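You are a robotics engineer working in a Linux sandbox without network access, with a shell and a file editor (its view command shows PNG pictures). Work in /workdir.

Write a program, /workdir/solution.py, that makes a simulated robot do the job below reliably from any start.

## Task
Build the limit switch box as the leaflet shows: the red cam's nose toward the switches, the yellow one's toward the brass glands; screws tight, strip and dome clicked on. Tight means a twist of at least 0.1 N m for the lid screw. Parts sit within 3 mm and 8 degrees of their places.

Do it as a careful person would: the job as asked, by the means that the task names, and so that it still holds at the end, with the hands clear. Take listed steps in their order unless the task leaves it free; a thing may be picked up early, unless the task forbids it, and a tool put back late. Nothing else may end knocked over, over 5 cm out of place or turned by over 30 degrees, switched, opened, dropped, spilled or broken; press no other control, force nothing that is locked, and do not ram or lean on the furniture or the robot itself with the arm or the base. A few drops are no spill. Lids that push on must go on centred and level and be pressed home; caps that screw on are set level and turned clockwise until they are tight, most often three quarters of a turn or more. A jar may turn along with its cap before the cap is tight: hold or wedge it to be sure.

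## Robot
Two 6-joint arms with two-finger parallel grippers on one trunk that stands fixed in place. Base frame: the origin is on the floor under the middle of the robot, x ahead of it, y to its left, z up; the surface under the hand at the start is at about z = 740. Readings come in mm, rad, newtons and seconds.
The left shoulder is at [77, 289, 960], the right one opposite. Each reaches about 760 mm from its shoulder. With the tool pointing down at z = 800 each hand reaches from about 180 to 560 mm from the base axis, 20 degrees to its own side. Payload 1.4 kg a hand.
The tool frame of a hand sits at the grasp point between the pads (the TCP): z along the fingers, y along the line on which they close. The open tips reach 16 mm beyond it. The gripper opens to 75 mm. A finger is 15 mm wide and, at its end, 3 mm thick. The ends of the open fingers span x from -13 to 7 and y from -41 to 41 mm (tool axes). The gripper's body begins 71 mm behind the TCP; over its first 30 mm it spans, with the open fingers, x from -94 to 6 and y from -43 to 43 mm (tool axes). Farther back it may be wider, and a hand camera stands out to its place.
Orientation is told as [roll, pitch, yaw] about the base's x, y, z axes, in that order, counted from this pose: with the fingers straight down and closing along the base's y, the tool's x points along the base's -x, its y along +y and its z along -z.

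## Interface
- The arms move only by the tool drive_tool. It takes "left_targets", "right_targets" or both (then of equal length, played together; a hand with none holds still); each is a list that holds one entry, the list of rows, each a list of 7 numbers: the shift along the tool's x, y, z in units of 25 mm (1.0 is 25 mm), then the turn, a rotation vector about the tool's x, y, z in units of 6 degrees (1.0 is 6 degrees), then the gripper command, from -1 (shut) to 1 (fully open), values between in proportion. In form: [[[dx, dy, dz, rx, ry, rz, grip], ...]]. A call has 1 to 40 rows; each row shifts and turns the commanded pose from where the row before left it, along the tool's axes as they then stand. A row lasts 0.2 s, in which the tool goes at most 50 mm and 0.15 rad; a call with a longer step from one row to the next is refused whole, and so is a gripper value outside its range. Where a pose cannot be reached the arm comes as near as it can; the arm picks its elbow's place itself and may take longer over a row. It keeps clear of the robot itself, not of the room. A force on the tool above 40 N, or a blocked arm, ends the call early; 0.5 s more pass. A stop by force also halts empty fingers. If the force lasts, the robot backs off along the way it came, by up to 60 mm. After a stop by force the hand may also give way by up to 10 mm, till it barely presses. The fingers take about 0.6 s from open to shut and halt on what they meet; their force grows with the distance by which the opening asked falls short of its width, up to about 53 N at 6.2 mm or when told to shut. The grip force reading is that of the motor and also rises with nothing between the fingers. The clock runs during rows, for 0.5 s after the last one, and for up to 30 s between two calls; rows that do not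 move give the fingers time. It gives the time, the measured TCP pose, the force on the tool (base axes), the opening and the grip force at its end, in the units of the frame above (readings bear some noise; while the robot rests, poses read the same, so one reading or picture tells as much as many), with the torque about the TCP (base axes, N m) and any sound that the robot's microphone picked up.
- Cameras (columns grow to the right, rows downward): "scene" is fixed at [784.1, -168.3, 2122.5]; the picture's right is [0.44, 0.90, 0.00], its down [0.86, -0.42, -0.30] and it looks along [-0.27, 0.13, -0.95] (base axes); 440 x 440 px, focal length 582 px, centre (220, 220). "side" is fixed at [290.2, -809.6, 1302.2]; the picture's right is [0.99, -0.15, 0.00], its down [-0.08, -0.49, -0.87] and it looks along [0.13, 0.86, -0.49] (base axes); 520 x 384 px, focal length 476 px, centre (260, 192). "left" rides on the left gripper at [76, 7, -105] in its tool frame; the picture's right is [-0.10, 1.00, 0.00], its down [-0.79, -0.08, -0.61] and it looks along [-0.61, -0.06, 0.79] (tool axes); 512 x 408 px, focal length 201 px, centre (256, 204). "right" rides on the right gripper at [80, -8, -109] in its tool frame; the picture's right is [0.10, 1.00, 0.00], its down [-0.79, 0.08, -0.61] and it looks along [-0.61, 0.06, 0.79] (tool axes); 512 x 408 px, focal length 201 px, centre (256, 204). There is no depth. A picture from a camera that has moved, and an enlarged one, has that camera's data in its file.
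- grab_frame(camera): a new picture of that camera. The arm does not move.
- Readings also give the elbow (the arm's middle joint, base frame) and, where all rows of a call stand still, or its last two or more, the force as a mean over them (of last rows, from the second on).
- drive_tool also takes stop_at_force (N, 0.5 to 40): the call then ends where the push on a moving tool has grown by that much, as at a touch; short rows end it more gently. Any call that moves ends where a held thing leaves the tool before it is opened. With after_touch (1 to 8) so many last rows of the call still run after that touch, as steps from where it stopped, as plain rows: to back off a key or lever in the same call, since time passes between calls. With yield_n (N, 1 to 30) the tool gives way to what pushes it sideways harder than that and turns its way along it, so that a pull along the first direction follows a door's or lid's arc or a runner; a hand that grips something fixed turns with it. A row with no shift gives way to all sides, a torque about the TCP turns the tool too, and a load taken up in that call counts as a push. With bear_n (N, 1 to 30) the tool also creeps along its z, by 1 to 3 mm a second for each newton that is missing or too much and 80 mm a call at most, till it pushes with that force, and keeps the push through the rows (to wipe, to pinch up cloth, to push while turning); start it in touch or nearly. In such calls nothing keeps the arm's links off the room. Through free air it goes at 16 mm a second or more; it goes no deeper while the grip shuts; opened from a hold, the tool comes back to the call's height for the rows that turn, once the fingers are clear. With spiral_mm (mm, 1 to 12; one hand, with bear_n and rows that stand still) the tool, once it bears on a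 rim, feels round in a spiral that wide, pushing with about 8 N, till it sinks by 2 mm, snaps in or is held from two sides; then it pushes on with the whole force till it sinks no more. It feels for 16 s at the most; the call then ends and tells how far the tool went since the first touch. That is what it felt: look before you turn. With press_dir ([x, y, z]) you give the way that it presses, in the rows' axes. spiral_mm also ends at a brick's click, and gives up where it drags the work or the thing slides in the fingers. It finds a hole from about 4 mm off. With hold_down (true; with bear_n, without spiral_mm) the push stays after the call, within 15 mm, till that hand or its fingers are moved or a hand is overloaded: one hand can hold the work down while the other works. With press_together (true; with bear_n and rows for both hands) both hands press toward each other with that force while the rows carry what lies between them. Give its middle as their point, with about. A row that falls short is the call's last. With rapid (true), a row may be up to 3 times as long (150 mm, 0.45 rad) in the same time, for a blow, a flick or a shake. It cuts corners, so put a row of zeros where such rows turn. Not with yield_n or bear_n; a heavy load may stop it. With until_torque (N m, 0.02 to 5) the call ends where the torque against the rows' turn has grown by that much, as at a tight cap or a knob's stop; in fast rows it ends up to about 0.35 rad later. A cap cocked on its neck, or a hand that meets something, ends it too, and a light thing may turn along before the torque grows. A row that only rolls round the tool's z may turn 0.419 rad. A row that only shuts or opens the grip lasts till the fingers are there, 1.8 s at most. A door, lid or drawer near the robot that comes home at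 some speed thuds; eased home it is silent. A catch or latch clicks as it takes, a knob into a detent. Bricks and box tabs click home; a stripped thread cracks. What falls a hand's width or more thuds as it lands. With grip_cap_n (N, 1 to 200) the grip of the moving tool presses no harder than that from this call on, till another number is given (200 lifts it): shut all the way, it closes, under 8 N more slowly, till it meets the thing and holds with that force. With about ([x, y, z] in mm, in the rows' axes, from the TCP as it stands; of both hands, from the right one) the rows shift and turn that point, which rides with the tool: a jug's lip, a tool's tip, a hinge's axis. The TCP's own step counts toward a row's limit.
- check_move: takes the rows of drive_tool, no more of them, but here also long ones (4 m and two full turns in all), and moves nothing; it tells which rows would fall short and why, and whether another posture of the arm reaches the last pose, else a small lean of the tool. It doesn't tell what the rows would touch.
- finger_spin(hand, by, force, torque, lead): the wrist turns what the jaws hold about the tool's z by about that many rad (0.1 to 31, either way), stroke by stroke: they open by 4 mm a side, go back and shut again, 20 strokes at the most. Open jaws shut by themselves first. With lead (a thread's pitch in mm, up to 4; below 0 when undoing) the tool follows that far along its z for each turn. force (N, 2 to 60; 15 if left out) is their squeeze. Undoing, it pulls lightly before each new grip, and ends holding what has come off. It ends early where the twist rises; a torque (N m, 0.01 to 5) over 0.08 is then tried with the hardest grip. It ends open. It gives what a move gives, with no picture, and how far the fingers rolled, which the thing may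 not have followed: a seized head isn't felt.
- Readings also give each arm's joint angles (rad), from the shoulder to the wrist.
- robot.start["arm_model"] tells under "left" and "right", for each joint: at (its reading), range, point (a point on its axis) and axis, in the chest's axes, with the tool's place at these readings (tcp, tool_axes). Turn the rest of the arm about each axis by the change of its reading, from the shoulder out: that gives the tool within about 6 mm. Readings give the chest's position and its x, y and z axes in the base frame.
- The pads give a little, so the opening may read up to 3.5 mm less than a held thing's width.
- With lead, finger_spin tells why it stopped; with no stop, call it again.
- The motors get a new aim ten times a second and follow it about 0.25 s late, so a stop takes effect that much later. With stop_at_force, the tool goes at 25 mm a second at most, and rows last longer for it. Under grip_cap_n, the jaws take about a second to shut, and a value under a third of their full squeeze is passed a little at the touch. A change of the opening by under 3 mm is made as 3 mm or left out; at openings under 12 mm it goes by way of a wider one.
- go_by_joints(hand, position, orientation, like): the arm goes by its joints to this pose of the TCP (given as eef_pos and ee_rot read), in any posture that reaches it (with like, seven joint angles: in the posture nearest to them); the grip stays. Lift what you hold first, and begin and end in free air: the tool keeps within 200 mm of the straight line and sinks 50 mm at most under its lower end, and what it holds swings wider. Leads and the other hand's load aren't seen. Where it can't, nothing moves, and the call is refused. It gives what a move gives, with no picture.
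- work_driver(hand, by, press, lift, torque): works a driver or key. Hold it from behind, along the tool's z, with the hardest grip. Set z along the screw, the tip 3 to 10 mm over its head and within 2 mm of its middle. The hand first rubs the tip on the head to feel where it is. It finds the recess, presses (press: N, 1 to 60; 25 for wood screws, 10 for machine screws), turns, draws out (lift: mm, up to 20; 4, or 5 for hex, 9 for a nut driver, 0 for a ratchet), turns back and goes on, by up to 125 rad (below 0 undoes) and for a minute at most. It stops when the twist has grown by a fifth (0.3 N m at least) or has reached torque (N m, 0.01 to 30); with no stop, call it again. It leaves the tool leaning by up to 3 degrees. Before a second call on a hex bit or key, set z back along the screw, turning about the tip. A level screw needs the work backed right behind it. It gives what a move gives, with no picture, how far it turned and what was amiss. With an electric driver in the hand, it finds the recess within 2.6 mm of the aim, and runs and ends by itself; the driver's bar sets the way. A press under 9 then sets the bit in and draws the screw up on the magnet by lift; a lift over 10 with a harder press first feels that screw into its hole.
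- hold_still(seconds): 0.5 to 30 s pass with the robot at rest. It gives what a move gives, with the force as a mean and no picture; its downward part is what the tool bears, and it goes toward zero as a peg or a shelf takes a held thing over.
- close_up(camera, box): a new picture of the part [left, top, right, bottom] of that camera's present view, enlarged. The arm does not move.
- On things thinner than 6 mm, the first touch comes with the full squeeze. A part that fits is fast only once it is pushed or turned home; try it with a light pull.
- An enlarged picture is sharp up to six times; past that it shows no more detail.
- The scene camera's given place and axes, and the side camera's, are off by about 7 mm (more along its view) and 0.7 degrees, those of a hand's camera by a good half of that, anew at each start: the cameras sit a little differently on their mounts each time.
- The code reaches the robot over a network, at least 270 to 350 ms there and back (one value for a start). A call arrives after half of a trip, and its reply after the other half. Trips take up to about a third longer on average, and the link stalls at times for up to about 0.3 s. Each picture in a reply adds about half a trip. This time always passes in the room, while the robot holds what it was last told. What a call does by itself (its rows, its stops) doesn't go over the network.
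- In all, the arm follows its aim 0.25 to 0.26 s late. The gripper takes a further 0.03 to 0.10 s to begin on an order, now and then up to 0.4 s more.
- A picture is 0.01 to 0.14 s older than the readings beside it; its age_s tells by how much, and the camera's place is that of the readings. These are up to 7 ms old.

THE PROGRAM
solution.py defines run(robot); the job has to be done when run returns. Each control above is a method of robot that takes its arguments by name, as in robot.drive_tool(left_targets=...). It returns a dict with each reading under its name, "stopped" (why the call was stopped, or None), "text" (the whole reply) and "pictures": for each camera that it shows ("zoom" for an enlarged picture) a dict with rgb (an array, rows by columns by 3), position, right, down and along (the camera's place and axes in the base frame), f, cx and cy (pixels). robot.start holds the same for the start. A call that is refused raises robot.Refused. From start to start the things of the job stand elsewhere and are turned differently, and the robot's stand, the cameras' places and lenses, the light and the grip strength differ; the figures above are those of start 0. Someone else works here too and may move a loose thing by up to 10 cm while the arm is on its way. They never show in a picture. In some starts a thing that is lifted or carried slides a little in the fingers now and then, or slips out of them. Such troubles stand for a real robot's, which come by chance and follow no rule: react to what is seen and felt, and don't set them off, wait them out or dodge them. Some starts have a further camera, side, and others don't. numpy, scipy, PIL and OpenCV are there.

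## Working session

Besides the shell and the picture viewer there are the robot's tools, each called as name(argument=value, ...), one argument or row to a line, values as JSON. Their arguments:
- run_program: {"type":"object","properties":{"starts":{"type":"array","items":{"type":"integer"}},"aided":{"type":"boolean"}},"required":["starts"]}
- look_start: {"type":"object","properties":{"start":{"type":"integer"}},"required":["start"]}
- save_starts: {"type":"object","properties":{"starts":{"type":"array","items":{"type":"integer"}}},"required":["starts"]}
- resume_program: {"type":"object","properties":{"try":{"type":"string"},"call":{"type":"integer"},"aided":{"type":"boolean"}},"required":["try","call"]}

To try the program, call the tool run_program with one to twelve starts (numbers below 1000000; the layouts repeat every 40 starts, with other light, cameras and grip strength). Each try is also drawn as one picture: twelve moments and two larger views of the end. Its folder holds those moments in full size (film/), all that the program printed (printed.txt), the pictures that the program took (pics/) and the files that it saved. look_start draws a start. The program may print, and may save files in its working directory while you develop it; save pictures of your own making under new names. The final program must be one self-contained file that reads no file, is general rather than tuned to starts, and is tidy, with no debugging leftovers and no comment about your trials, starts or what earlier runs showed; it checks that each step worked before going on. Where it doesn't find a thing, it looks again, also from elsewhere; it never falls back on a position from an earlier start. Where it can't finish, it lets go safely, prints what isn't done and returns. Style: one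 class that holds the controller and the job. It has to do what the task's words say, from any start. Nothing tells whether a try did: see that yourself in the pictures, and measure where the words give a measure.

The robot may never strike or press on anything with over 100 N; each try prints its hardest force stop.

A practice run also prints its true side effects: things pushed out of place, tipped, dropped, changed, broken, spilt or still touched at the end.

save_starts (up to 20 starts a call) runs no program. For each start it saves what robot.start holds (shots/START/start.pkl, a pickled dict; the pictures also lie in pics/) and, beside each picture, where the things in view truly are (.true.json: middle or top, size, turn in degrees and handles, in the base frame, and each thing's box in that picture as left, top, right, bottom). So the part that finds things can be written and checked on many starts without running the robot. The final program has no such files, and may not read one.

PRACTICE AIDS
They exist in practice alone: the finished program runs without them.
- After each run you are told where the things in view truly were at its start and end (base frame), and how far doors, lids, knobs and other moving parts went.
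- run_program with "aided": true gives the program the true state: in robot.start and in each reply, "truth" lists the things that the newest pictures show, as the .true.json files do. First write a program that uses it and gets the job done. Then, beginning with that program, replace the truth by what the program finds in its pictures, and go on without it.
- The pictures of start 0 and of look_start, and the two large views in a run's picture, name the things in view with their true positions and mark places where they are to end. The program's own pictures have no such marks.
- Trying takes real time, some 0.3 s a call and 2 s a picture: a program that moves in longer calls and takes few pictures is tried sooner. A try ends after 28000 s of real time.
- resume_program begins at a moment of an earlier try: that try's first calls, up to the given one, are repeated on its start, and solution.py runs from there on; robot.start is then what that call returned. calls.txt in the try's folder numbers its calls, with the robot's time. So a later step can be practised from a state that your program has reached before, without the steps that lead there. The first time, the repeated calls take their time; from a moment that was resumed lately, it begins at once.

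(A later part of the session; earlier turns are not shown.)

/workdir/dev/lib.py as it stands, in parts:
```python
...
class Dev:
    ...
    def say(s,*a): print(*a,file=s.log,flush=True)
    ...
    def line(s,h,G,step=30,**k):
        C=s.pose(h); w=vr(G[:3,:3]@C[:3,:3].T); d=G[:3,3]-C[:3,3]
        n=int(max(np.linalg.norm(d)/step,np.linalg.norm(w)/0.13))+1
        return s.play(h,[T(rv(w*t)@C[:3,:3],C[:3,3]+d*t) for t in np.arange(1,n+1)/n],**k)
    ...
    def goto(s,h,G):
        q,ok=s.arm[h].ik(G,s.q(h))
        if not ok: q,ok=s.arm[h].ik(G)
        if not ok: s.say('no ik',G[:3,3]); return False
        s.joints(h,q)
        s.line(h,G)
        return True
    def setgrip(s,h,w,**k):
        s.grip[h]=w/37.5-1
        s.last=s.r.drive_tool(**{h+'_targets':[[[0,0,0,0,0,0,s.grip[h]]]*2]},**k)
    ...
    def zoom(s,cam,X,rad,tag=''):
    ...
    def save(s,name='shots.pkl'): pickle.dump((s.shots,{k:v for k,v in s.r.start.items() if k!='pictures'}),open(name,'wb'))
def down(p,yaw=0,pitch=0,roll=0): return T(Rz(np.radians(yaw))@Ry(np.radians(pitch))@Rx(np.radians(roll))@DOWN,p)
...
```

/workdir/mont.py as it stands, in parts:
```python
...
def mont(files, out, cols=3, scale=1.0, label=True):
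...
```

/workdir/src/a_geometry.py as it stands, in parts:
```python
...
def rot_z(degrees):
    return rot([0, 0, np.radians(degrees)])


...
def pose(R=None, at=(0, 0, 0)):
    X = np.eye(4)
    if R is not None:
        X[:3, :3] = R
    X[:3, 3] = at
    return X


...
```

View /workdir/start0/pics/000_scene.png

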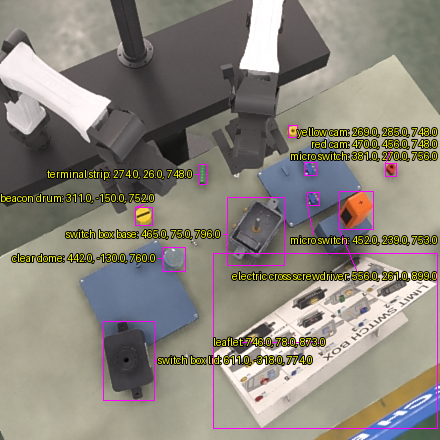

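View /workdir/start0/pics/000_side.png

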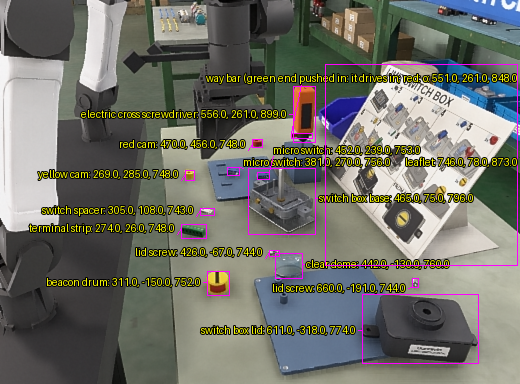

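```bash
cd /workdir; cat dev/pm.py dev/fit_base2.py dev/kin3.py dev/kin4.py mont.py; cat dev/fit_base.py | head -50
```

```text
# parametric model fitting (offline)
import sys; sys.path[:0]=['/workdir/src','/workdir/dev','/workdir']
from a_geometry import *
import pickle
from mont import mont
def camof(p): return pose(np.array([p['right'],p['down'],p['along']]).T,p['position'])
def ortho(X):
    u,s,v=np.linalg.svd(X[:3,:3]); return pose(u@v,X[:3,3])
def draw(model,X,v,s=2,crop=None):
    im=cv2.resize(v['rgb'],None,fx=s,fy=s,interpolation=cv2.INTER_CUBIC)
    for m,x in (zip(model,X) if isinstance(model,list) else [(model,X)]):
        i=visible_edges(m,x,v,100000)
        for u in project(v,apply(x,m['point'][i])):
            cv2.circle(im,(int(((u[0]+.5)*s-.5)*16),int(((u[1]+.5)*s-.5)*16)),12,(255,0,255) ,-1,cv2.LINE_AA,4)
    return im
def refine(build,P,free,spacing,items,widths=(1.5,1,.7,.5,.35,.25,.2,.15),prior=1.0,verbose=True):
    """items: list of [X, [views]] ; each with its own free pose"""
    P=dict(P); P0=dict(P); n=len(free)
    for w in widths:
        M=shape(build(P),spacing); D=[]
        for k in free:
            Q=dict(P); Q[k]+=0.01; D.append((shape(build(Q),spacing,M['layout'])['point']-M['point'])/0.01)
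        D=np.array(D)
        for rep in range(2):
            A=np.eye(n)*prior; b=prior*np.array([P0[k]-P[k] for k in free]); back=[]
            M=shape(build(P),spacing,M['layout'])
            for it in items:
                X=it[0]; H=np.zeros((6+n,6+n)); g=np.zeros(6+n)
                for v in it[1]:
                    m=match_edges(M,X,v,2.5*w,3000)
                    if not m: continue
                    pts=apply(X,M['point'][m['index']]); e,t,sl,q=edge_errors(m,pts,w)
                    J=np.c_[sl,cross(pts-X[:3,3],sl),np.einsum('kij,ij->ik',D[:,m['index']],sl@X[:3,:3])]
                    H+=(J.T*t)@J; g+=(J.T*t)@e
                if len(it)>2: H[:6,:6]+=it[2][1]; g[:6]+=it[2][1]@gap(X,it[2][0])
                Hi=np.linalg.inv(H[:6,:6]+np.diag([1,1,1,300,300,300])*.02/w**2)
                A+=H[6:,6:]-H[6:,:6]@Hi@H[:6,6:]; b+=g[6:]-H[6:,:6]@Hi@g[:6]; back.append((Hi,H[:6,6:],g[:6]))
            d=np.linalg.solve(A,b)
            for k,x in zip(free,d): P[k]+=x
            for it,(Hi,B,g) in zip(items,back): it[0]=nudged(it[0],Hi@(g-B@d))
    if verbose: print({k:round(float(v),2) for k,v in P.items()})
    return P
def section(items,curve,ur,vr,ts,M=None,s=12,name=''):
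    """edge evidence in the (u,v) section; curve(u,v,t)->xyz in the object's frame"""
    u=np.arange(ur[0]*s,ur[1]*s)/s; v=np.arange(vr[1]*s,vr[0]*s,-1)/s
    U,V=np.meshgrid(u[::2],v[::2]); acc=np.zeros(U.shape); cnt=np.zeros(U.shape)+1e-3
    for it in items:
        X=it[0]
        for w in it[1]:
            g=cv2.GaussianBlur(w['image'].mean(2),(0,0),.6); gx=cv2.Sobel(g,cv2.CV_32F,1,0)/8; gy=cv2.Sobel(g,cv2.CV_32F,0,1)/8
            tot=0; n=0
            for t in ts:
                p=project(w,apply(X,np.stack(curve(U,V,t+0*U),-1))); q=project(w,apply(X,np.stack(curve(U,V,t+.01+0*U),-1)))
                d=unit(q-p); m=p.astype(np.float32); ok=in_frame(w,p,2)
                tot=tot+ok*(cv2.remap(gx,m,None,1)*-d[...,1]+cv2.remap(gy,m,None,1)*d[...,0]); n=n+ok
            a=np.abs(tot)/np.maximum(n,1); acc+=a/(a+.03)*(n>0); cnt+=n>0
    a=acc/cnt; a=(a-a.min())/(a.max()-a.min()); im=cv2.resize((a**1.5*255).astype(np.uint8),(len(u),len(v)),interpolation=cv2.INTER_CUBIC); im=np.dstack([im]*3); o=im.copy()
    for g in range(int(np.ceil(ur[0]/2))*2,int(ur[1]),2):
        c=int((g-ur[0])*s); cv2.line(o,(c,0),(c,len(v)),(0,120,255),1)
        if g%4==0:
            for z in(im,o): cv2.putText(z,str(g),(c+1,len(v)-3),0,.35,(255,255,0))
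    for g in range(int(np.ceil(vr[0]/2))*2,int(vr[1]),2):
        r=int((vr[1]-g)*s); cv2.line(o,(0,r),(len(u),r),(0,120,255),1)
        if g%4==0:
            for z in(im,o): cv2.putText(z,str(g),(0,r-1),0,.35,(255,255,0))
    im=cv2.addWeighted(im,.75,o,.25,0); cv2.putText(im,name,(40,12),0,.45,(0,255,0)); return im
def loaditems():
    D=pickle.load(open('/workdir/dev/kin.pkl','rb')); items=[]; cache={}
    for x in D:
        if x['run'] not in cache: cache={x['run']:pickle.load(open(f"/workdir/runs/{x['run']}/shots.pkl",'rb'))[0]}
        p=cache[x['run']][x['n']]; v=make_view(p,x['C']); v['x']=x; items.append([x['X'],[v]])
    return items
from pm import *
P=pickle.load(open('/workdir/dev/base_P3.pkl','rb'))
P.update(l0=51,l1=53,lx=57.5,ly=39.5,ltx=56,lty=38,px=35,pw=10.5,py=28,pz=43.5,piw=7.4,piy=24.4,piz=42,ptw=9,pty=26,b1=47.5,fz=3)
def build(P):
    globals().update(P)
    b=[prism(rect(fx,fy,corner=fr),0.5,fz,weight=.5),
       loft((rect(bx,by,corner=br),b0),(rect(bx,by,corner=br),b1),(rect(lx,ly,corner=lr,n=5),b1),(rect(lx,ly,corner=lr),l0),(rect(ltx,lty,corner=lr-1.4),l1),(rect(ix,iy,corner=ir),l1),(rect(ix,iy,corner=ir),floor)),
       prism(rect(padw,pady,padx),floor,padz), turned((bushr,floor),(bushr,bushz)),
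       loft((rect(sh,sh),bushz),(rect(sh,sh),shz),(rect(sht,sht),top)),
       loft((rect(pw,py,px),floor),(rect(pw,py,px),pz),(rect(ptw,pty,px),pz),(rect(piw,piy,px),piz),(rect(piw,piy,px),39))]
    for s in(-1,1):
        b+=[prism(rect((e1-62)/2,ey,s*(e1+62)/2,corner=er),e0,ez),mark(ring(hr,s*hx),ez),
            turned((pinr,padz),(pinr,pinz-1.5),(pinr-.8,pinz),x=pinx,y=s*piny,n=12),
            prism(ring(gr,n=6)@rot_z(30)[:2,:2],by,gy,at=pose(rot_x(90),[s*gx,0,gz]))]
    return b
if __name__=='__main__':
    items=[i for i in loaditems() if i[1][0]['x']['fit'][1]>.45]
    Q=refine(build,P,[k for k in P if k not in('hx','top')],1.5,items,widths=(.7,.5,.35,.25,.2))
    pickle.dump(Q,open('base_P4.pkl','wb')); M=shape(build(Q),1.5); D=[]
    for X,(v,) in items:
        x=v['x']; x['fit']=fit_pose(M,X,[v],.6,.2); x['X']=x['fit'][0]; D.append(x)
    print(np.mean([x['fit'][1] for x in D]))
    pickle.dump(D,open('kin.pkl','wb'))
from fit_base import *
Q=pickle.load(open('base_P2.pkl','rb'))
for k in 'b0 b1 l1 floor e0 ez padz pinz bushz shz top pz gz'.split(): Q[k]+=3
Q.update(fz=3,top=113,shz=109,pz=39)
M=shape(build(Q),1.5); items=[]
for run in ('006_start7','006_start35','008_start29','008_start5','008_start22'):
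    S,st=pickle.load(open(f'/workdir/runs/{run}/shots.pkl','rb'))
    X=basepose([t for t in st['truth'] if t['name']=='switch box base'][0]); last={}
    for n,p in enumerate(S):
        if p['tag'] not in('base','pins') or p['cam'] not in('left','right'): continue
        v=make_view(p,ortho(camof(p))); v['p']=p; v['run']=run; v['st']=st; v['n']=n
        best=None
        for d in [(0,0)]+[(a,b) for a in(-18,-9,0,9,18) for b in(-18,-9,0,9,18)]:
            X0=shifted(X,v['camera'][:3,:3]@[d[0],d[1],0.])
            if best is None and p['cam'] in last: X0=v['camera']@last[p['cam']]@inverse(v['camera'])@X
            Y,s,H=fit_pose(M,X0,[v],7,.6,limit=200)
            if best is None or s>best[1]: best=(Y,s)
            if s>.58: break
        if best[1]>.5:
            items.append([best[0],[v]]); last[p['cam']]=inverse(v['camera'])@best[0]@inverse(X)@v['camera']
    print(run,len(items))
Q=refine(build,Q,[k for k in Q if k not in('e1','top')],1.5,items,widths=(1,.7,.5,.35,.25,.2))
pickle.dump(Q,open('base_P3.pkl','wb'))
M=shape(build(Q),1.5)
pickle.dump([dict(run=v['run'],cam=v['p']['cam'],read=v['p']['read'],C=v['camera'],X=X,st=v['st'],n=v['n'],fit=fit_pose(M,X,[v],.5,.2)) for X,(v,) in items],open('/tmp/kin.pkl','wb'))
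pins=[i for i in items if i[1][0]['p']['tag']=='pins']
mont([draw(M,i[0],i[1][0],1.8)[:,:] for i in pins[:4:2]]+[cv2.resize(i[1][0]['rgb'],None,fx=1.8,fy=1.8,interpolation=cv2.INTER_CUBIC) for i in pins[:4:2]],'/tmp/a.png',2,1)
from pm import *
from lib2 import *
from scipy.optimize import least_squares
np.set_printoptions(precision=2,suppress=True,linewidth=190)
D=pickle.load(open('/workdir/dev/kin.pkl','rb'))
K=np.array([1,1,1,1/57.3,1/57.3,1/57.3])
def prep(run,h):
    d=[x for x in D if x['run']==run and x['cam']==h and x['fit'][1]>.5]
    st=d[0]['st']; A=arm_geometry(st['arm_model'][h],np.array(st['chest position']))
    mounts=[inverse(lib.pose_of(x['read'],h))@x['C'] for x in d]
    mount=nudged(mounts[0],np.mean([gap(mounts[0],m) for m in mounts],0))
    t=[t for t in st['truth'] if t['name']=='switch box base'][0]
    R=rot_z(t['yaw']); B=pose(R,np.array([*t['centre'][:2],740])+R@[0,2.5,0])
    q=np.array([backward(A,x['C']@inverse(mount))[0] for x in d])
    return d,A,mount,B,q,np.array([inverse(x['C'])@x['X'] for x in d])
def solve(run,h,mode,prior_c=np.zeros(6)):
    d,A,mount,B,q,obs=prep(run,h); g=weight_moments(A,q)
    def res(p):
        C=forward(A,q+np.radians(p[:6]+(prior_c+mode*p[6:12])*g))[0]@nudged(mount,p[12:18]*K)
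        O=nudged(B,[p[18],p[19],p[20],0,0,p[21]/57.3])@pose(at=[0,0,50])
        r=np.array([gap(O,c@o@pose(at=[0,0,50])) for c,o in zip(C,obs)])*[1,1,1,57.3*3,57.3*3,57.3*3]
        return np.r_[r.ravel(),p[:6]/10,p[6:12]/2,p[12:15]/10,p[15:18]/1,p[18:22]*[1,1,3,1]]
    s=least_squares(res,np.zeros(22),loss='soft_l1',f_scale=.7); r=s.fun[:6*len(d)].reshape(-1,6)
    return s.x,r,(d,A,mount,B,q,obs)
if __name__=='__main__':
  for run in sorted({x['run'] for x in D}):
    for h in('left','right'):
        for mode in (0,1):
            x,r,_=solve(run,h,mode)
            print(run[4:],h[0],len(r),'off',x[:6],'comp' ,x[7:12] if mode else '','mount',x[12:18],'rms',np.sqrt((r**2).mean(0))*[1,1,1,1/3,1/3,1/3])
import sys, numpy as np
from PIL import Image, ImageDraw
def mont(files, out, cols=3, scale=1.0, label=True):
    ims=[Image.open(f).convert('RGB') if isinstance(f,str) else Image.fromarray(f) for f in files]
    ims=[i.resize((int(i.width*scale),int(i.height*scale)),Image.LANCZOS) for i in ims]
    w=max(i.width for i in ims);h=max(i.height for i in ims)
    rows=(len(ims)+cols-1)//cols
    M=Image.new('RGB',(w*cols,h*rows))
    for k,i in enumerate(ims):
        M.paste(i,((k%cols)*w,(k//cols)*h))
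        if label:
            t=files[k].split('/')[-1] if isinstance(files[k],str) else str(k)
            ImageDraw.Draw(M).text(((k%cols)*w+3,(k//cols)*h+3),t,fill=(255,0,255))
    M.save(out)
if __name__=='__main__':
    mont(sys.argv[4:],sys.argv[1],int(sys.argv[2]),float(sys.argv[3]))
from pm import *
P=dict(fx=67,fy=39,fz=3,fr=4,bx=62.5,by=43.5,br=12,b0=23,b1=47,lx=57.5,ly=39.5,lr=8,l1=51,ix=55,iy=37,ir=6,floor=33,
 e1=87.5,ey=11,er=4,e0=35,ez=47,hx=78.5,hr=3,padx=-35.5,padw=9.5,pady=15.5,padz=35,pinx=-34.5,piny=10,pinr=1.5,pinz=68,
 bushr=9,bushz=37,sh=4,shz=110,sht=3,top=113,px=34.5,pw=10.5,py=27.5,pz=38,piw=8,piy=25,gx=24,gz=35,gr=6.3,gy=49)
def build(P):
    globals().update(P)
    b=[prism(rect(fx,fy,corner=fr),0,fz),
       loft((rect(bx,by,corner=br),b0),(rect(bx,by,corner=br),b1),(rect(lx,ly,corner=lr),b1),(rect(lx,ly,corner=lr),l1),(rect(ix,iy,corner=ir),l1),(rect(ix,iy,corner=ir),floor)),
       prism(rect(padw,pady,padx),floor,padz), turned((bushr,floor),(bushr,bushz)),
       loft((rect(sh,sh),bushz),(rect(sh,sh),shz),(rect(sht,sht),top)),
       loft((rect(pw,py,px),floor),(rect(pw,py,px),pz),(rect(piw,piy,px),pz),(rect(piw,piy,px),floor))]
    for s in(-1,1):
        b+=[prism(rect((e1-60)/2,ey,s*(e1+60)/2,corner=er),e0,ez),mark(ring(hr,s*hx),ez),
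            turned((pinr,padz),(pinr,pinz-1.5),(pinr-1,pinz),x=pinx,y=s*piny,n=12),
            prism(ring(gr,n=6)@rot_z(30)[:2,:2],by,gy,at=pose(rot_x(90),[s*gx,0,gz]))]
    return b
def basepose(t): 
    R=rot_z(t['yaw']); return pose(R,np.array([*t['centre'][:2],740])+R@[0,2.5,0])
def search(M,X,v):
    best=None
    for d in ([0,0,0],[5,0,0],[-5,0,0],[0,5,0],[0,-5,0],[9,9,0],[-9,9,0],[9,-9,0],[-9,-9,0]):
        Y,s,H=fit_pose(M,shifted(X,v['camera'][:3,:3]@np.array(d,float)),[v],7,.6,limit=300)
        if best is None or s>best[1]: best=(Y,s)
    return best
if __name__=='__main__':
    M=shape(build(P),1.5); items=[]
    for run in ('006_start7','006_start35'):
        S,st=pickle.load(open(f'/workdir/runs/{run}/shots.pkl','rb'))
        X=basepose([t for t in st['truth'] if t['name']=='switch box base'][0])
        for p in S:
            if p['tag']!='base' or p['cam'] not in('left','right'): continue
            v=make_view(p,ortho(camof(p))); v['p']=p; v['run']=run
            Y,s=search(M,X,v); items.append([Y,[v],s])
    sc=np.array([i.pop() for i in items]); print(np.round(sc,2))
    pickle.dump([(i[0],s) for i,s in zip(items,sc)],open('/tmp/base0.pkl','wb'))
    good=[i for i,s in zip(items,sc) if s>np.median(sc)]
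    Q=refine(build,P,[k for k in P if k not in('e1','top')],1.5,good)
    pickle.dump(Q,open('/workdir/dev/base_P.pkl','wb'))
    M=shape(build(Q),1.5)
    mont([draw(M,i[0],i[1][0],1.8) for i in good[::9][:4]],'/tmp/a.png',2,1)
```

```bash
cd /workdir; export OMP_NUM_THREADS=1 OPENBLAS_NUM_THREADS=1; python3 -c "
import pickle,collections
for r in ['006_start7','006_start35','007_start30','007_start10','008_start29','008_start5','008_start22']:
    S,st=pickle.load(open(f'runs/{r}/shots.pkl','rb'))
    print(r,dict(collections.Counter((p['cam'][0],p['tag']) for p in S)))
from mont import mont
S,st=pickle.load(open('runs/008_start29/shots.pkl','rb'))
ims=[p['rgb'] for p in S if p['tag']=='micro switch'][:4]+[p['rgb'] for p in S if p['tag']=='red cam'][:2]+[p['rgb'] for p in S if p['tag']=='finger'][:3]
mont(ims,'/tmp/a.png',3,1)
print([ (t['name'],t['centre'],t.get('size'),t['yaw'],t.get('tilt')) for t in st['truth']])
"
```

```text
006_start7 {('l', 'finger0'): 1, ('l', 'finger20'): 1, ('l', 'finger45'): 1, ('l', 'finger75'): 1, ('l', 'fingerfull'): 1, ('l', 'base'): 26, ('r', 'finger0'): 1, ('r', 'finger20'): 1, ('r', 'finger45'): 1, ('r', 'finger75'): 1, ('r', 'fingerfull'): 1, ('r', 'base'): 26, ('s', 'base'): 2}
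006_start35 {('l', 'finger0'): 1, ('l', 'finger20'): 1, ('l', 'finger45'): 1, ('l', 'finger75'): 1, ('l', 'fingerfull'): 1, ('l', 'base'): 26, ('r', 'finger0'): 1, ('r', 'finger20'): 1, ('r', 'finger45'): 1, ('r', 'finger75'): 1, ('r', 'fingerfull'): 1, ('r', 'base'): 26, ('s', 'base'): 2}
007_start30 {('l', 'base_wide'): 4, ('l', 'base'): 4, ('l', 'micro switch_wide'): 2, ('l', 'micro switch'): 2, ('l', 'red cam_wide'): 1, ('l', 'red cam'): 1, ('l', 'yellow cam_wide'): 1, ('l', 'yellow cam'): 1, ('l', 'lid screw_wide'): 3, ('l', 'lid screw'): 3, ('l', 'beacon drum_wide'): 1, ('l', 'beacon drum'): 1, ('r', 'base_wide'): 2, ('r', 'base'): 2, ('r', 'switch spacer_wide'): 1, ('r', 'switch spacer'): 1, ('r', 'clear dome_wide'): 5, ('r', 'clear dome'): 5, ('r', 'switch box lid_wide'): 5, ('r', 'switch box lid'): 5}
007_start10 {('l', 'base_wide'): 1, ('l', 'base'): 1, ('l', 'micro switch_wide'): 5, ('l', 'micro switch'): 5, ('l', 'terminal strip_wide'): 5, ('l', 'terminal strip'): 5, ('r', 'base_wide'): 3, ('r', 'base'): 3, ('r', 'switch spacer_wide'): 2, ('r', 'switch spacer'): 2, ('r', 'lid screw_wide'): 2, ('r', 'lid screw'): 2, ('r', 'beacon drum_wide'): 4, ('r', 'beacon drum'): 4, ('r', 'clear dome_wide'): 6, ('r', 'clear dome'): 6, ('r', 'switch box lid_wide'): 5, ('r', 'switch box lid'): 5}
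008_start29 {('l', 'finger'): 3, ('l', 'base'): 12, ('l', 'pins'): 3, ('l', 'micro switch'): 6, ('l', 'switch spacer'): 7, ('l', 'red cam'): 4, ('l', 'terminal strip'): 6, ('l', 'beacon drum'): 6, ('r', 'finger'): 3, ('r', 'base'): 8, ('r', 'pins'): 1, ('r', 'lid screw'): 4, ('r', 'clear dome'): 7, ('r', 'switch box lid'): 6}
008_start5 {('l', 'finger'): 3, ('l', 'base'): 6, ('l', 'pins'): 1, ('l', 'micro switch'): 6, ('l', 'switch spacer'): 4, ('l', 'red cam'): 7, ('l', 'yellow cam'): 7, ('r', 'finger'): 3, ('r', 'base'): 11, ('r', 'pins'): 3, ('r', 'terminal strip'): 7, ('r', 'lid screw'): 7, ('r', 'beacon drum'): 7, ('r', 'clear dome'): 7, ('r', 'switch box lid'): 6}
008_start22 {('l', 'finger'): 3, ('l', 'base'): 10, ('l', 'pins'): 2, ('l', 'micro switch'): 6, ('l', 'switch spacer'): 7, ('l', 'red cam'): 7, ('l', 'yellow cam'): 3, ('r', 'finger'): 3, ('r', 'base'): 10, ('r', 'pins'): 1, ('r', 'terminal strip'): 4, ('r', 'lid screw'): 4, ('r', 'beacon drum'): 7, ('r', 'clear dome'): 7, ('r', 'switch box lid'): 6}Traceback (most recent call last):
  File "<string>", line 10, in <module>
    print([ (t['name'],t['centre'],t.get('size'),t['yaw'],t.get('tilt')) for t in st['truth']])
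                                                 ~^^^^^^^
KeyError: 'yaw'
```

View /tmp/a.png

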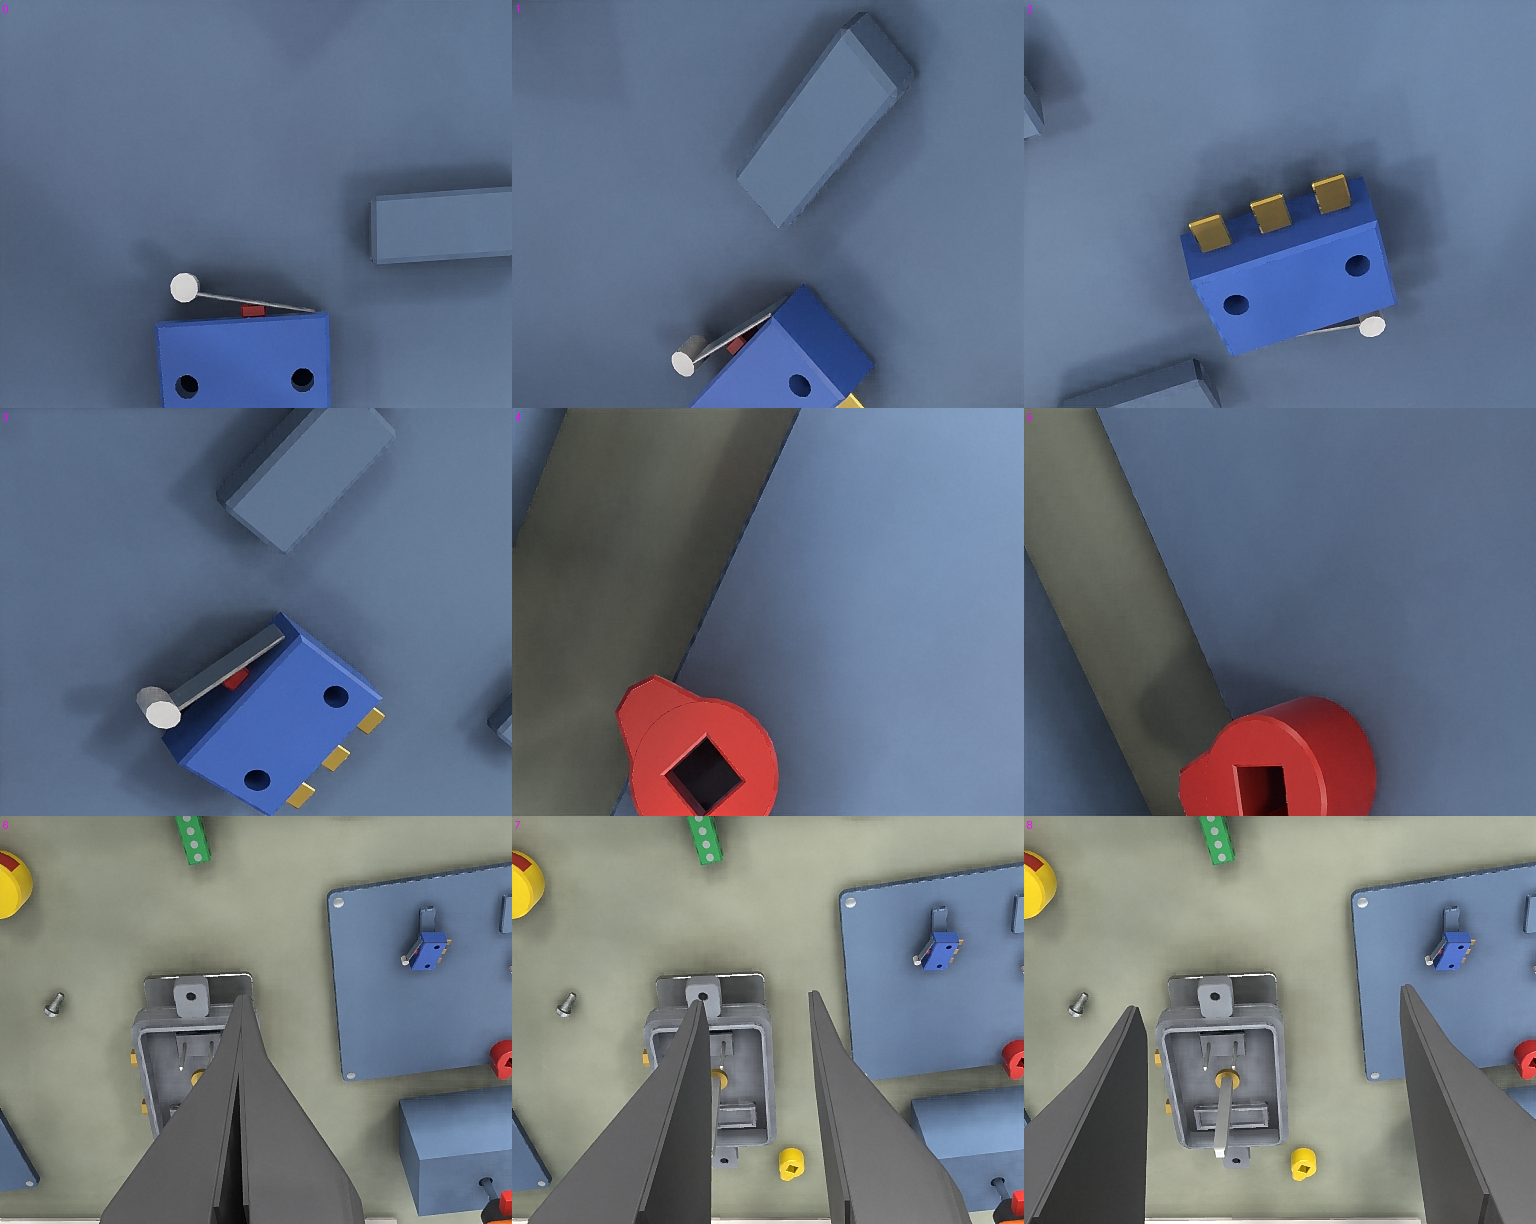

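```bash
cd /workdir; export OMP_NUM_THREADS=1 OPENBLAS_NUM_THREADS=1; python3 -c "
import pickle
from mont import mont
ims=[pickle.load(open(f'shots/{k}/start.pkl','rb'))['pictures']['scene']['rgb'] for k in range(0,40,2)]
mont(ims,'/tmp/a.png',5,.7)
"; ls runs/003_start0 runs/003_start0/pics runs/004_start1/pics | head -60; cat shots/0/pics/*scene.true.json | head -c 2500
```

```text
runs/003_start0:
base_left.png
base_scene.png
base_side.png
calls.txt
driver_side.png
film
film.png
leaf_scene.png
leaf_scene1.png
leaf_scene2.png
leaf_side.png
lid_side.png
pics
plate2_left.png
plate_left.png
printed.txt
solution.py

runs/003_start0/pics:
000_left.json
000_left.png
000_right.json
000_right.png
000_scene.json
000_scene.png
000_side.json
000_side.png
001_zoom.json
001_zoom.png
002_zoom.json
002_zoom.png
003_zoom.json
003_zoom.png
004_zoom.json
004_zoom.png
005_zoom.json
005_zoom.png
006_zoom.json
006_zoom.png
007_zoom.json
007_zoom.png
008_zoom.json
008_zoom.png
009_zoom.json
009_zoom.png
010_zoom.json
010_zoom.png
012_zoom.json
012_zoom.png

runs/004_start1/pics:
000_left.json
000_left.png
000_right.json
000_right.png
000_scene.json
000_scene.png
000_side.json
000_side.png
{"time_s": 0.0, "things": [{"name": "switch box base", "centre": [465.0, 75.0, 796.0], "size": [175.0, 93.0, 113.0], "yaw": -60.0, "tilt": 0, "foot_top_z": [740.0, 853.0], "box": [227, 197, 284, 265]}, {"name": "micro switch", "centre": [381.0, 270.0, 756.0], "size": [28.0, 28.0, 10.0], "yaw": -91.0, "tilt": 14, "foot_top_z": [748.0, 765.0], "box": [304, 162, 316, 175]}, {"name": "micro switch", "centre": [452.0, 239.0, 753.0], "size": [28.0, 28.0, 10.0], "yaw": -91.0, "tilt": 0, "foot_top_z": [748.0, 758.0], "box": [307, 192, 319, 205]}, {"name": "switch spacer", "centre": [305.0, 108.0, 743.0], "size":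 [12.0, 28.0, 6.0], "yaw": -127.0, "tilt": 0, "foot_top_z": [740.0, 746.0]}, {"name": "red cam", "centre": [470.0, 456.0, 748.0], "size": [29.0, 23.0, 16.0], "yaw": -20.0, "tilt": 0, "foot_top_z": [740.0, 756.0], "box": [385, 163, 396, 176]}, {"name": "yellow cam", "centre": [269.0, 285.0, 748.0], "size": [29.0, 23.0, 16.0], "yaw": 118.0, "tilt": 0, "foot_top_z": [740.0, 756.0], "box": [288, 125, 297, 137]}, {"name": "switch box lid", "centre": [611.0, -318.0, 774.0], "size": [175.0, 88.0, 57.0], "yaw": -12.0, "tilt": 4, "foot_top_z": [739.0, 809.0], "box": [103, 321, 154, 400]}, {"name": "beacon drum", "centre": [311.0, -150.0, 752.0], "size": [38.0, 38.0, 24.0], "yaw": 87.0, "tilt": 0, "foot_top_z": [740.0, 764.0], "box": [135, 207, 152, 225]}, {"name": "terminal strip", "centre": [274.0, 26.0, 748.0], "size": [14.0, 48.0, 16.0], "yaw": 62.0, "tilt": 0, "foot_top_z": [740.0, 756.0], "box": [199, 164, 206, 184]}, {"name": "lid screw", "centre": [660.0, -191.0, 744.0], "size": [11.0, 11.0, 19.0], "yaw": 12.0, "tilt": 78, "foot_top_z": [736.0, 752.0]}, {"name": "lid screw", "centre": [426.0, -67.0, 744.0], "size": [11.0, 11.0, 19.0], "yaw": 70.0, "tilt": 78, "foot_top_z": [736.0, 752.0]}, {"name": "clear dome", "centre": [442.0, -130.0, 760.0], "size": [49.0, 49.0, 30.0], "yaw": 103.0, "tilt": 15, "foot_top_z": [739.0, 782.0], "box": [162, 247, 185, 271]}, {"name": "electric cross screwdriver", "centre": [556.0, 261.0, 899.0], "size": [42.0, 42.0, 134.0], "yaw": -87.0, "tilt": 0, "foot_top_z": [832.0, 966.0], "box": [339, 191, 373, 229]}, {"name": "way bar (green end pushed in: it drives in; red: o", "centre": [551.0, 261.0, 848.0], "moves": "slides", "axis": [-1.0, -0.05, -0.01], "now": 5.0, "shut_open": [-5.0, 5.0]}, {"name": "leaflet", "centre": [746.0, 78.0, 873.0], "size":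 [420.0, 193.0, 265.0], "yaw": -82.0, "tilt": 0, "foot_top_z": [740.0, 1005.0], "b
```

View /tmp/a.png

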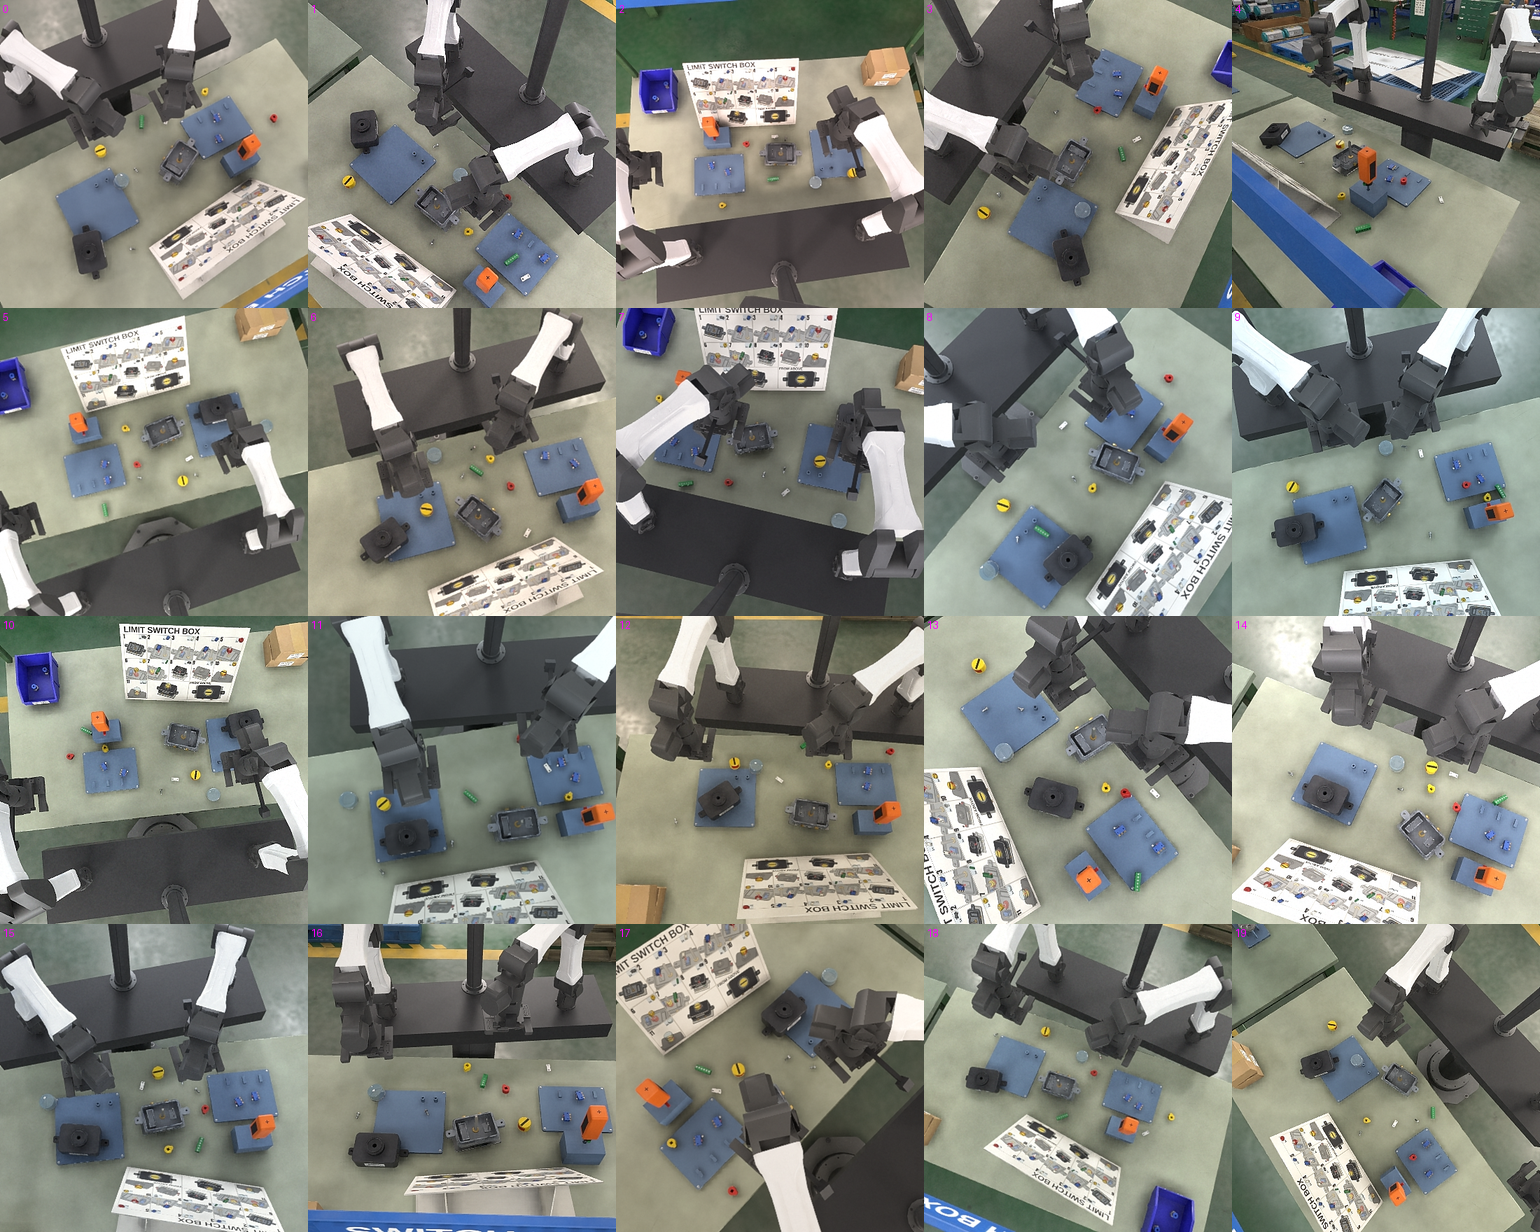

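```bash
cd /workdir; python3 mont.py /tmp/a.png 2 1.4 runs/003_start0/leaf_scene.png runs/003_start0/leaf_scene1.png runs/003_start0/leaf_scene2.png runs/003_start0/driver_side.png; ls -la runs/004_start1/*.png
```

```text
-rw-r--r-- 1 agent agent 907284 Jan  1  1970 runs/004_start1/film.png
-rw-r--r-- 1 agent agent 326424 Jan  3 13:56 runs/004_start1/leaf00.png
-rw-r--r-- 1 agent agent 331729 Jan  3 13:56 runs/004_start1/leaf01.png
-rw-r--r-- 1 agent agent 339195 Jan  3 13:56 runs/004_start1/leaf02.png
-rw-r--r-- 1 agent agent 323979 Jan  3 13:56 runs/004_start1/leaf03.png
-rw-r--r-- 1 agent agent 323644 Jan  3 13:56 runs/004_start1/leaf04.png
-rw-r--r-- 1 agent agent 339528 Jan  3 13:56 runs/004_start1/leaf05.png
-rw-r--r-- 1 agent agent 331492 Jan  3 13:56 runs/004_start1/leaf06.png
-rw-r--r-- 1 agent agent 315522 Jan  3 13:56 runs/004_start1/leaf07.png
-rw-r--r-- 1 agent agent 292392 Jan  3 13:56 runs/004_start1/leaf08.png
-rw-r--r-- 1 agent agent 302310 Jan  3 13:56 runs/004_start1/leaf09.png
-rw-r--r-- 1 agent agent 284049 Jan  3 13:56 runs/004_start1/leaf10.png
-rw-r--r-- 1 agent agent 277838 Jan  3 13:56 runs/004_start1/leaf11.png
```

View /tmp/a.png

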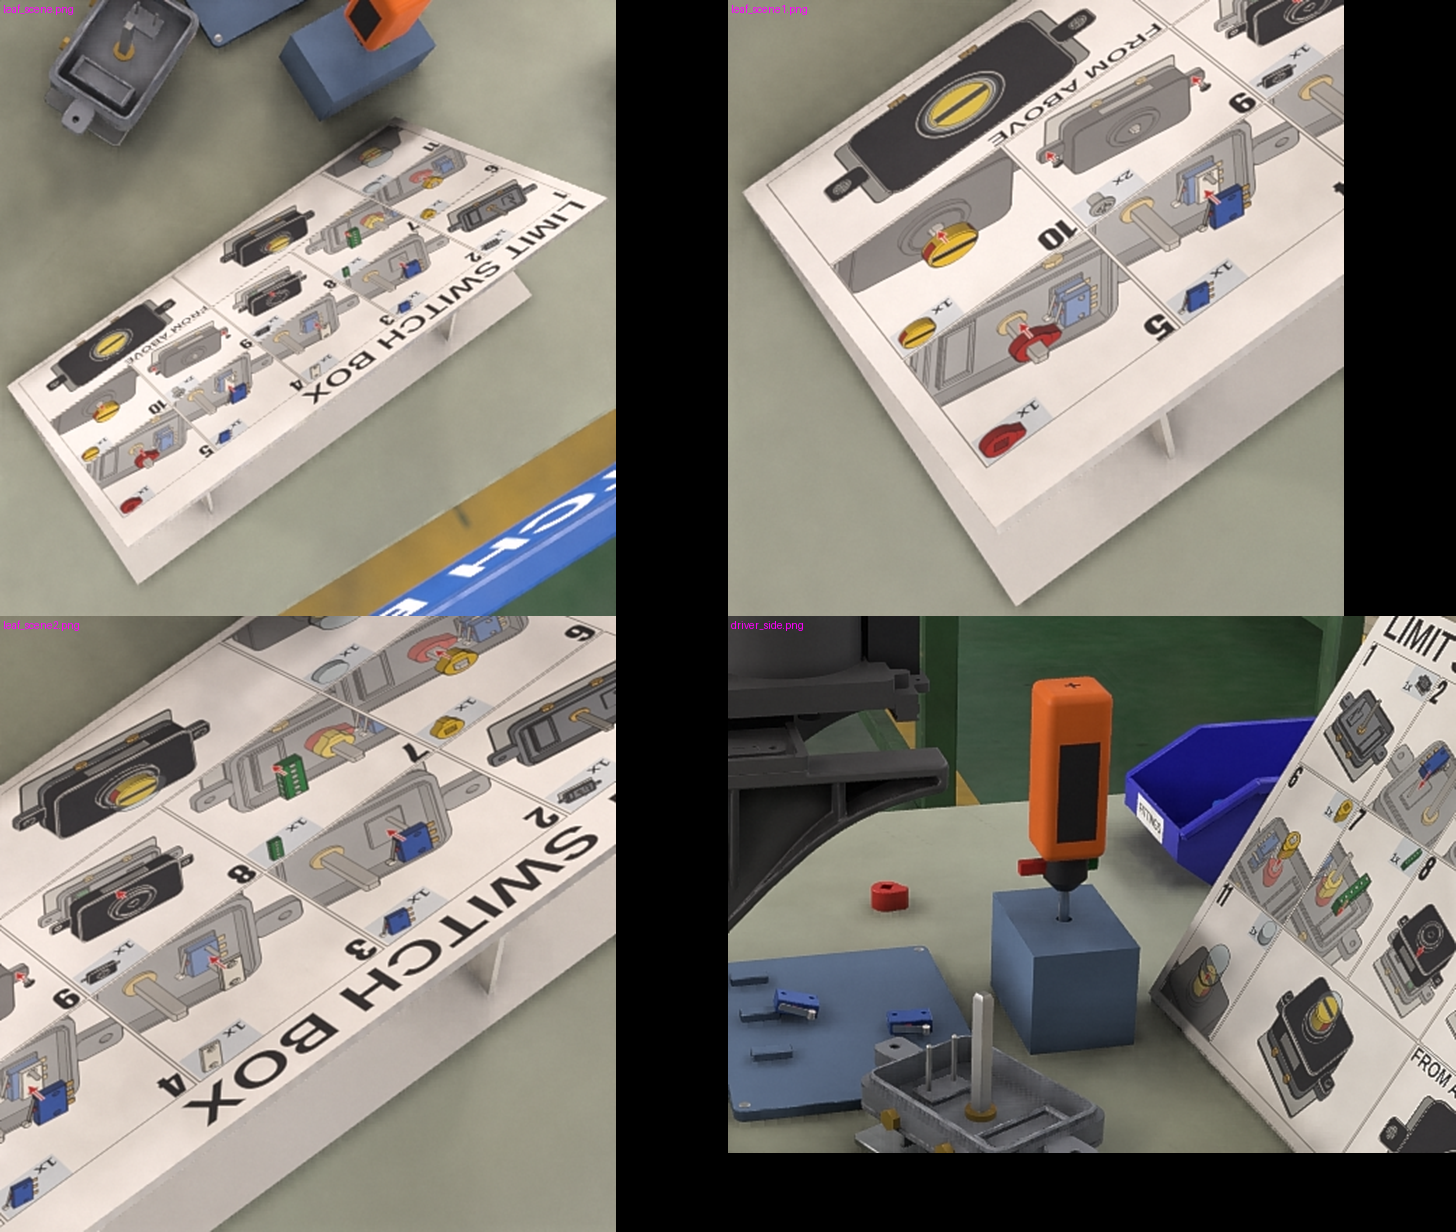

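```bash
cd /workdir; cat > solution.py <<'EOF'
import sys; sys.path.insert(0,'/workdir/dev')
from lib2 import *
def run(robot):
    d=Dev(robot)
    th={}
    for t in robot.start['truth']: th.setdefault(t['name'],[]).append(t)
    d.goto('right',down([220,-420,980],-60))
    for k,(yaw,w) in enumerate([(0,75),(-90,75),(-90,28),(-90,0),(45,30)]):
        d.goto('left',down([330,60,930],yaw)); d.setgrip('left',w)
        X=d.pose('left')[:3,3]
        d.zoom('side',X+[0,0,100],190,'hand'); d.zoom('side',X+[0,0,35],75,'hand')
    d.setgrip('left',0)
    t=th['switch box base'][0]; B=np.array(t['centre'],float); n=rot_z(t['yaw'])@[0,1,0]
    if n[0]>0: n=-n
    d.goto('left',down([*(B+n*100)[:2],900],0)); d.line('left',down([*(B+n*100)[:2],785],0))
    d.say('before',d.last['left_eef_pos'],d.last['left_ft_force'])
    for k in range(8):
        r=d.line('left',down([*(B+n*(90-10*k))[:2],785],0),stop_at_force=20)
        p=d.zoom('side',B,130,'push')
        d.say(k,r['stopped'],r['left_eef_pos'],r['left_ft_force'],[ (x['centre'],x['yaw']) for x in p['truth'] if x['name']=='switch box base'])
        if r['stopped']: break
    d.line('left',down([*(B+n*100)[:2],785],0)); d.line('left',down([*(B+n*100)[:2],900],0))
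    d.save()
EOF
python3 - <<'EOF'
import pickle,numpy as np
P=[]
for k in range(40):
    s=pickle.load(open(f'/workdir/shots/{k}/start.pkl','rb'))
    P.append([*s['left_eef_pos'],*s['left_ee_rot'],*s['right_eef_pos'],*s['right_ee_rot'],'side' in s['pictures'],*s['chest position']])
P=np.array(P,float); np.set_printoptions(precision=2,suppress=True,linewidth=200); print(P.min(0)); print(P.max(0)); print(P.mean(0))
EOF
```

```text
[ 251.8     6.9   974.1    -0.01   -0.01   -0.01  245.3  -362.1   977.     -0.01   -0.01   -0.      1.     -0.2    -0.2   959.7 ]
[ 339.8   470.4  1019.8     0.02    0.01    0.01  338.    -21.9  1033.4     0.01    0.01    0.01    1.      0.2     0.2   960.2 ]
[ 286.94  159.11  983.96    0.     -0.     -0.    304.75 -188.73  989.62    0.      0.     -0.      1.      0.01    0.    960.  ]
```

run_program(
  starts=[0],
  aided=true,
)

```text
start 0: the program ran to its end; ended at 56 s after 49 calls; force stops 0; side effects: none; picture: runs/009_start0/film.png
truly, at the start (base frame, mm): switch box base middle [465.0, 75.0, 796.0], turned -60.0 degrees; micro switch middle [381.0, 270.0, 756.0], turned -91.0 degrees; micro switch middle [452.0, 239.0, 753.0], turned -91.0 degrees; switch spacer middle [305.0, 108.0, 743.0], turned -127.0 degrees; red cam middle [470.0, 456.0, 748.0], turned -20.0 degrees; yellow cam middle [269.0, 285.0, 748.0], turned 118.0 degrees; switch box lid middle [611.0, -318.0, 774.0], turned -12.0 degrees; beacon drum middle [311.0, -150.0, 752.0], turned 87.0 degrees; terminal strip middle [274.0, 26.0, 748.0], turned 62.0 degrees; lid screw middle [660.0, -191.0, 744.0], turned 12.0 degrees; lid screw middle [426.0, -67.0, 744.0], turned 70.0 degrees; clear dome middle [442.0, -130.0, 760.0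], turned 103.0 degrees; electric cross screwdriver middle [556.0, 261.0, 899.0], turned -87.0 degrees; way bar (green end pushed in: it drives in; red: o middle [551.0, 261.0, 848.0], slid to 5.0 (shut -5.0, open 5.0); leaflet middle [746.0, 78.0, 873.0], turned -82.0 degrees
truly, at the end (base frame, mm): switch box base middle [484.0, 78.0, 796.0], turned -51.0 degrees; micro switch middle [381.0, 270.0, 756.0], turned -91.0 degrees; micro switch middle [452.0, 239.0, 753.0], turned -91.0 degrees; switch spacer middle [305.0, 108.0, 743.0], turned -127.0 degrees; red cam middle [470.0, 456.0, 748.0], turned -20.0 degrees; yellow cam middle [269.0, 285.0, 748.0], turned 118.0 degrees; switch box lid middle [611.0, -318.0, 774.0], turned -12.0 degrees; beacon drum middle [311.0, -150.0, 752.0], turned 87.0 degrees; terminal strip middle [274.0, 26.0, 748.0], turned 62.0 degrees; lid screw middle [660.0, -191.0, 744.0], turned 12.0 degrees; lid screw middle [426.0, -67.0, 744.0], turned 70.0 degrees; clear dome middle [442.0, -130.0, 760.0], turned 103.0 degrees; way bar (green end pushed in: it drives in; red: o middle [551.0, 261.0, 848.0], slid to 5.0 (shut -5.0, open 5.0); electric cross screwdriver middle [556.0, 261.0, 899.0], turned -87.0 degrees; leaflet middle [746.0, 78.0, 873.0], turned -82.0 degrees
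truly, parts that move: way bar (green end pushed in: it drives in; red: o slides from -5 (shut) to 5 (open) mm: 5 at the start, 5 to 5 on the way, 5 at the end; electric cross screwdriver shaft turns from 0 (shut) to 360 (open) degrees: 0 at the start, 0 to 0 on the way, 0 at the end
```

```bash
cd /workdir; cat runs/009_start0/log.txt; python3 -c "
import pickle
from mont import mont
S,st=pickle.load(open('runs/009_start0/shots.pkl','rb'))
mont([p['rgb'] for p in S if p['tag']=='hand'][:9],'/tmp/a.png',3,1)
"
```

```text
before [378.6, 24.9, 784.2] [-0.6, -1.8, 1.4]
0 None [385.3, 28.5, 783.8] [-4.1, 2.9, 1.4] [([465.0, 75.0, 796.0], -60.0)]
1 None [396.0, 34.9, 786.1] [-1.2, 0.3, 0.1] [([465.0, 75.0, 796.0], -60.0)]
2 None [404.1, 34.8, 786.2] [-2.9, 1.0, 0.4] [([465.0, 75.0, 796.0], -60.0)]
3 None [410.1, 36.9, 786.4] [-5.4, -0.8, 0.7] [([467.0, 76.0, 796.0], -60.0)]
4 None [422.3, 37.3, 787.9] [-4.5, -3.7, 1.8] [([472.0, 77.0, 797.0], -56.0)]
5 None [428.4, 47.4, 791.8] [-2.8, -4.8, 3.0] [([475.0, 77.0, 796.0], -55.0)]
6 None [432.0, 50.2, 793.4] [-4.7, -8.0, 6.5] [([477.0, 77.0, 796.0], -54.0)]
7 None [442.9, 52.7, 794.4] [-8.7, -6.4, 7.5] [([486.0, 78.0, 796.0], -51.0)]
```

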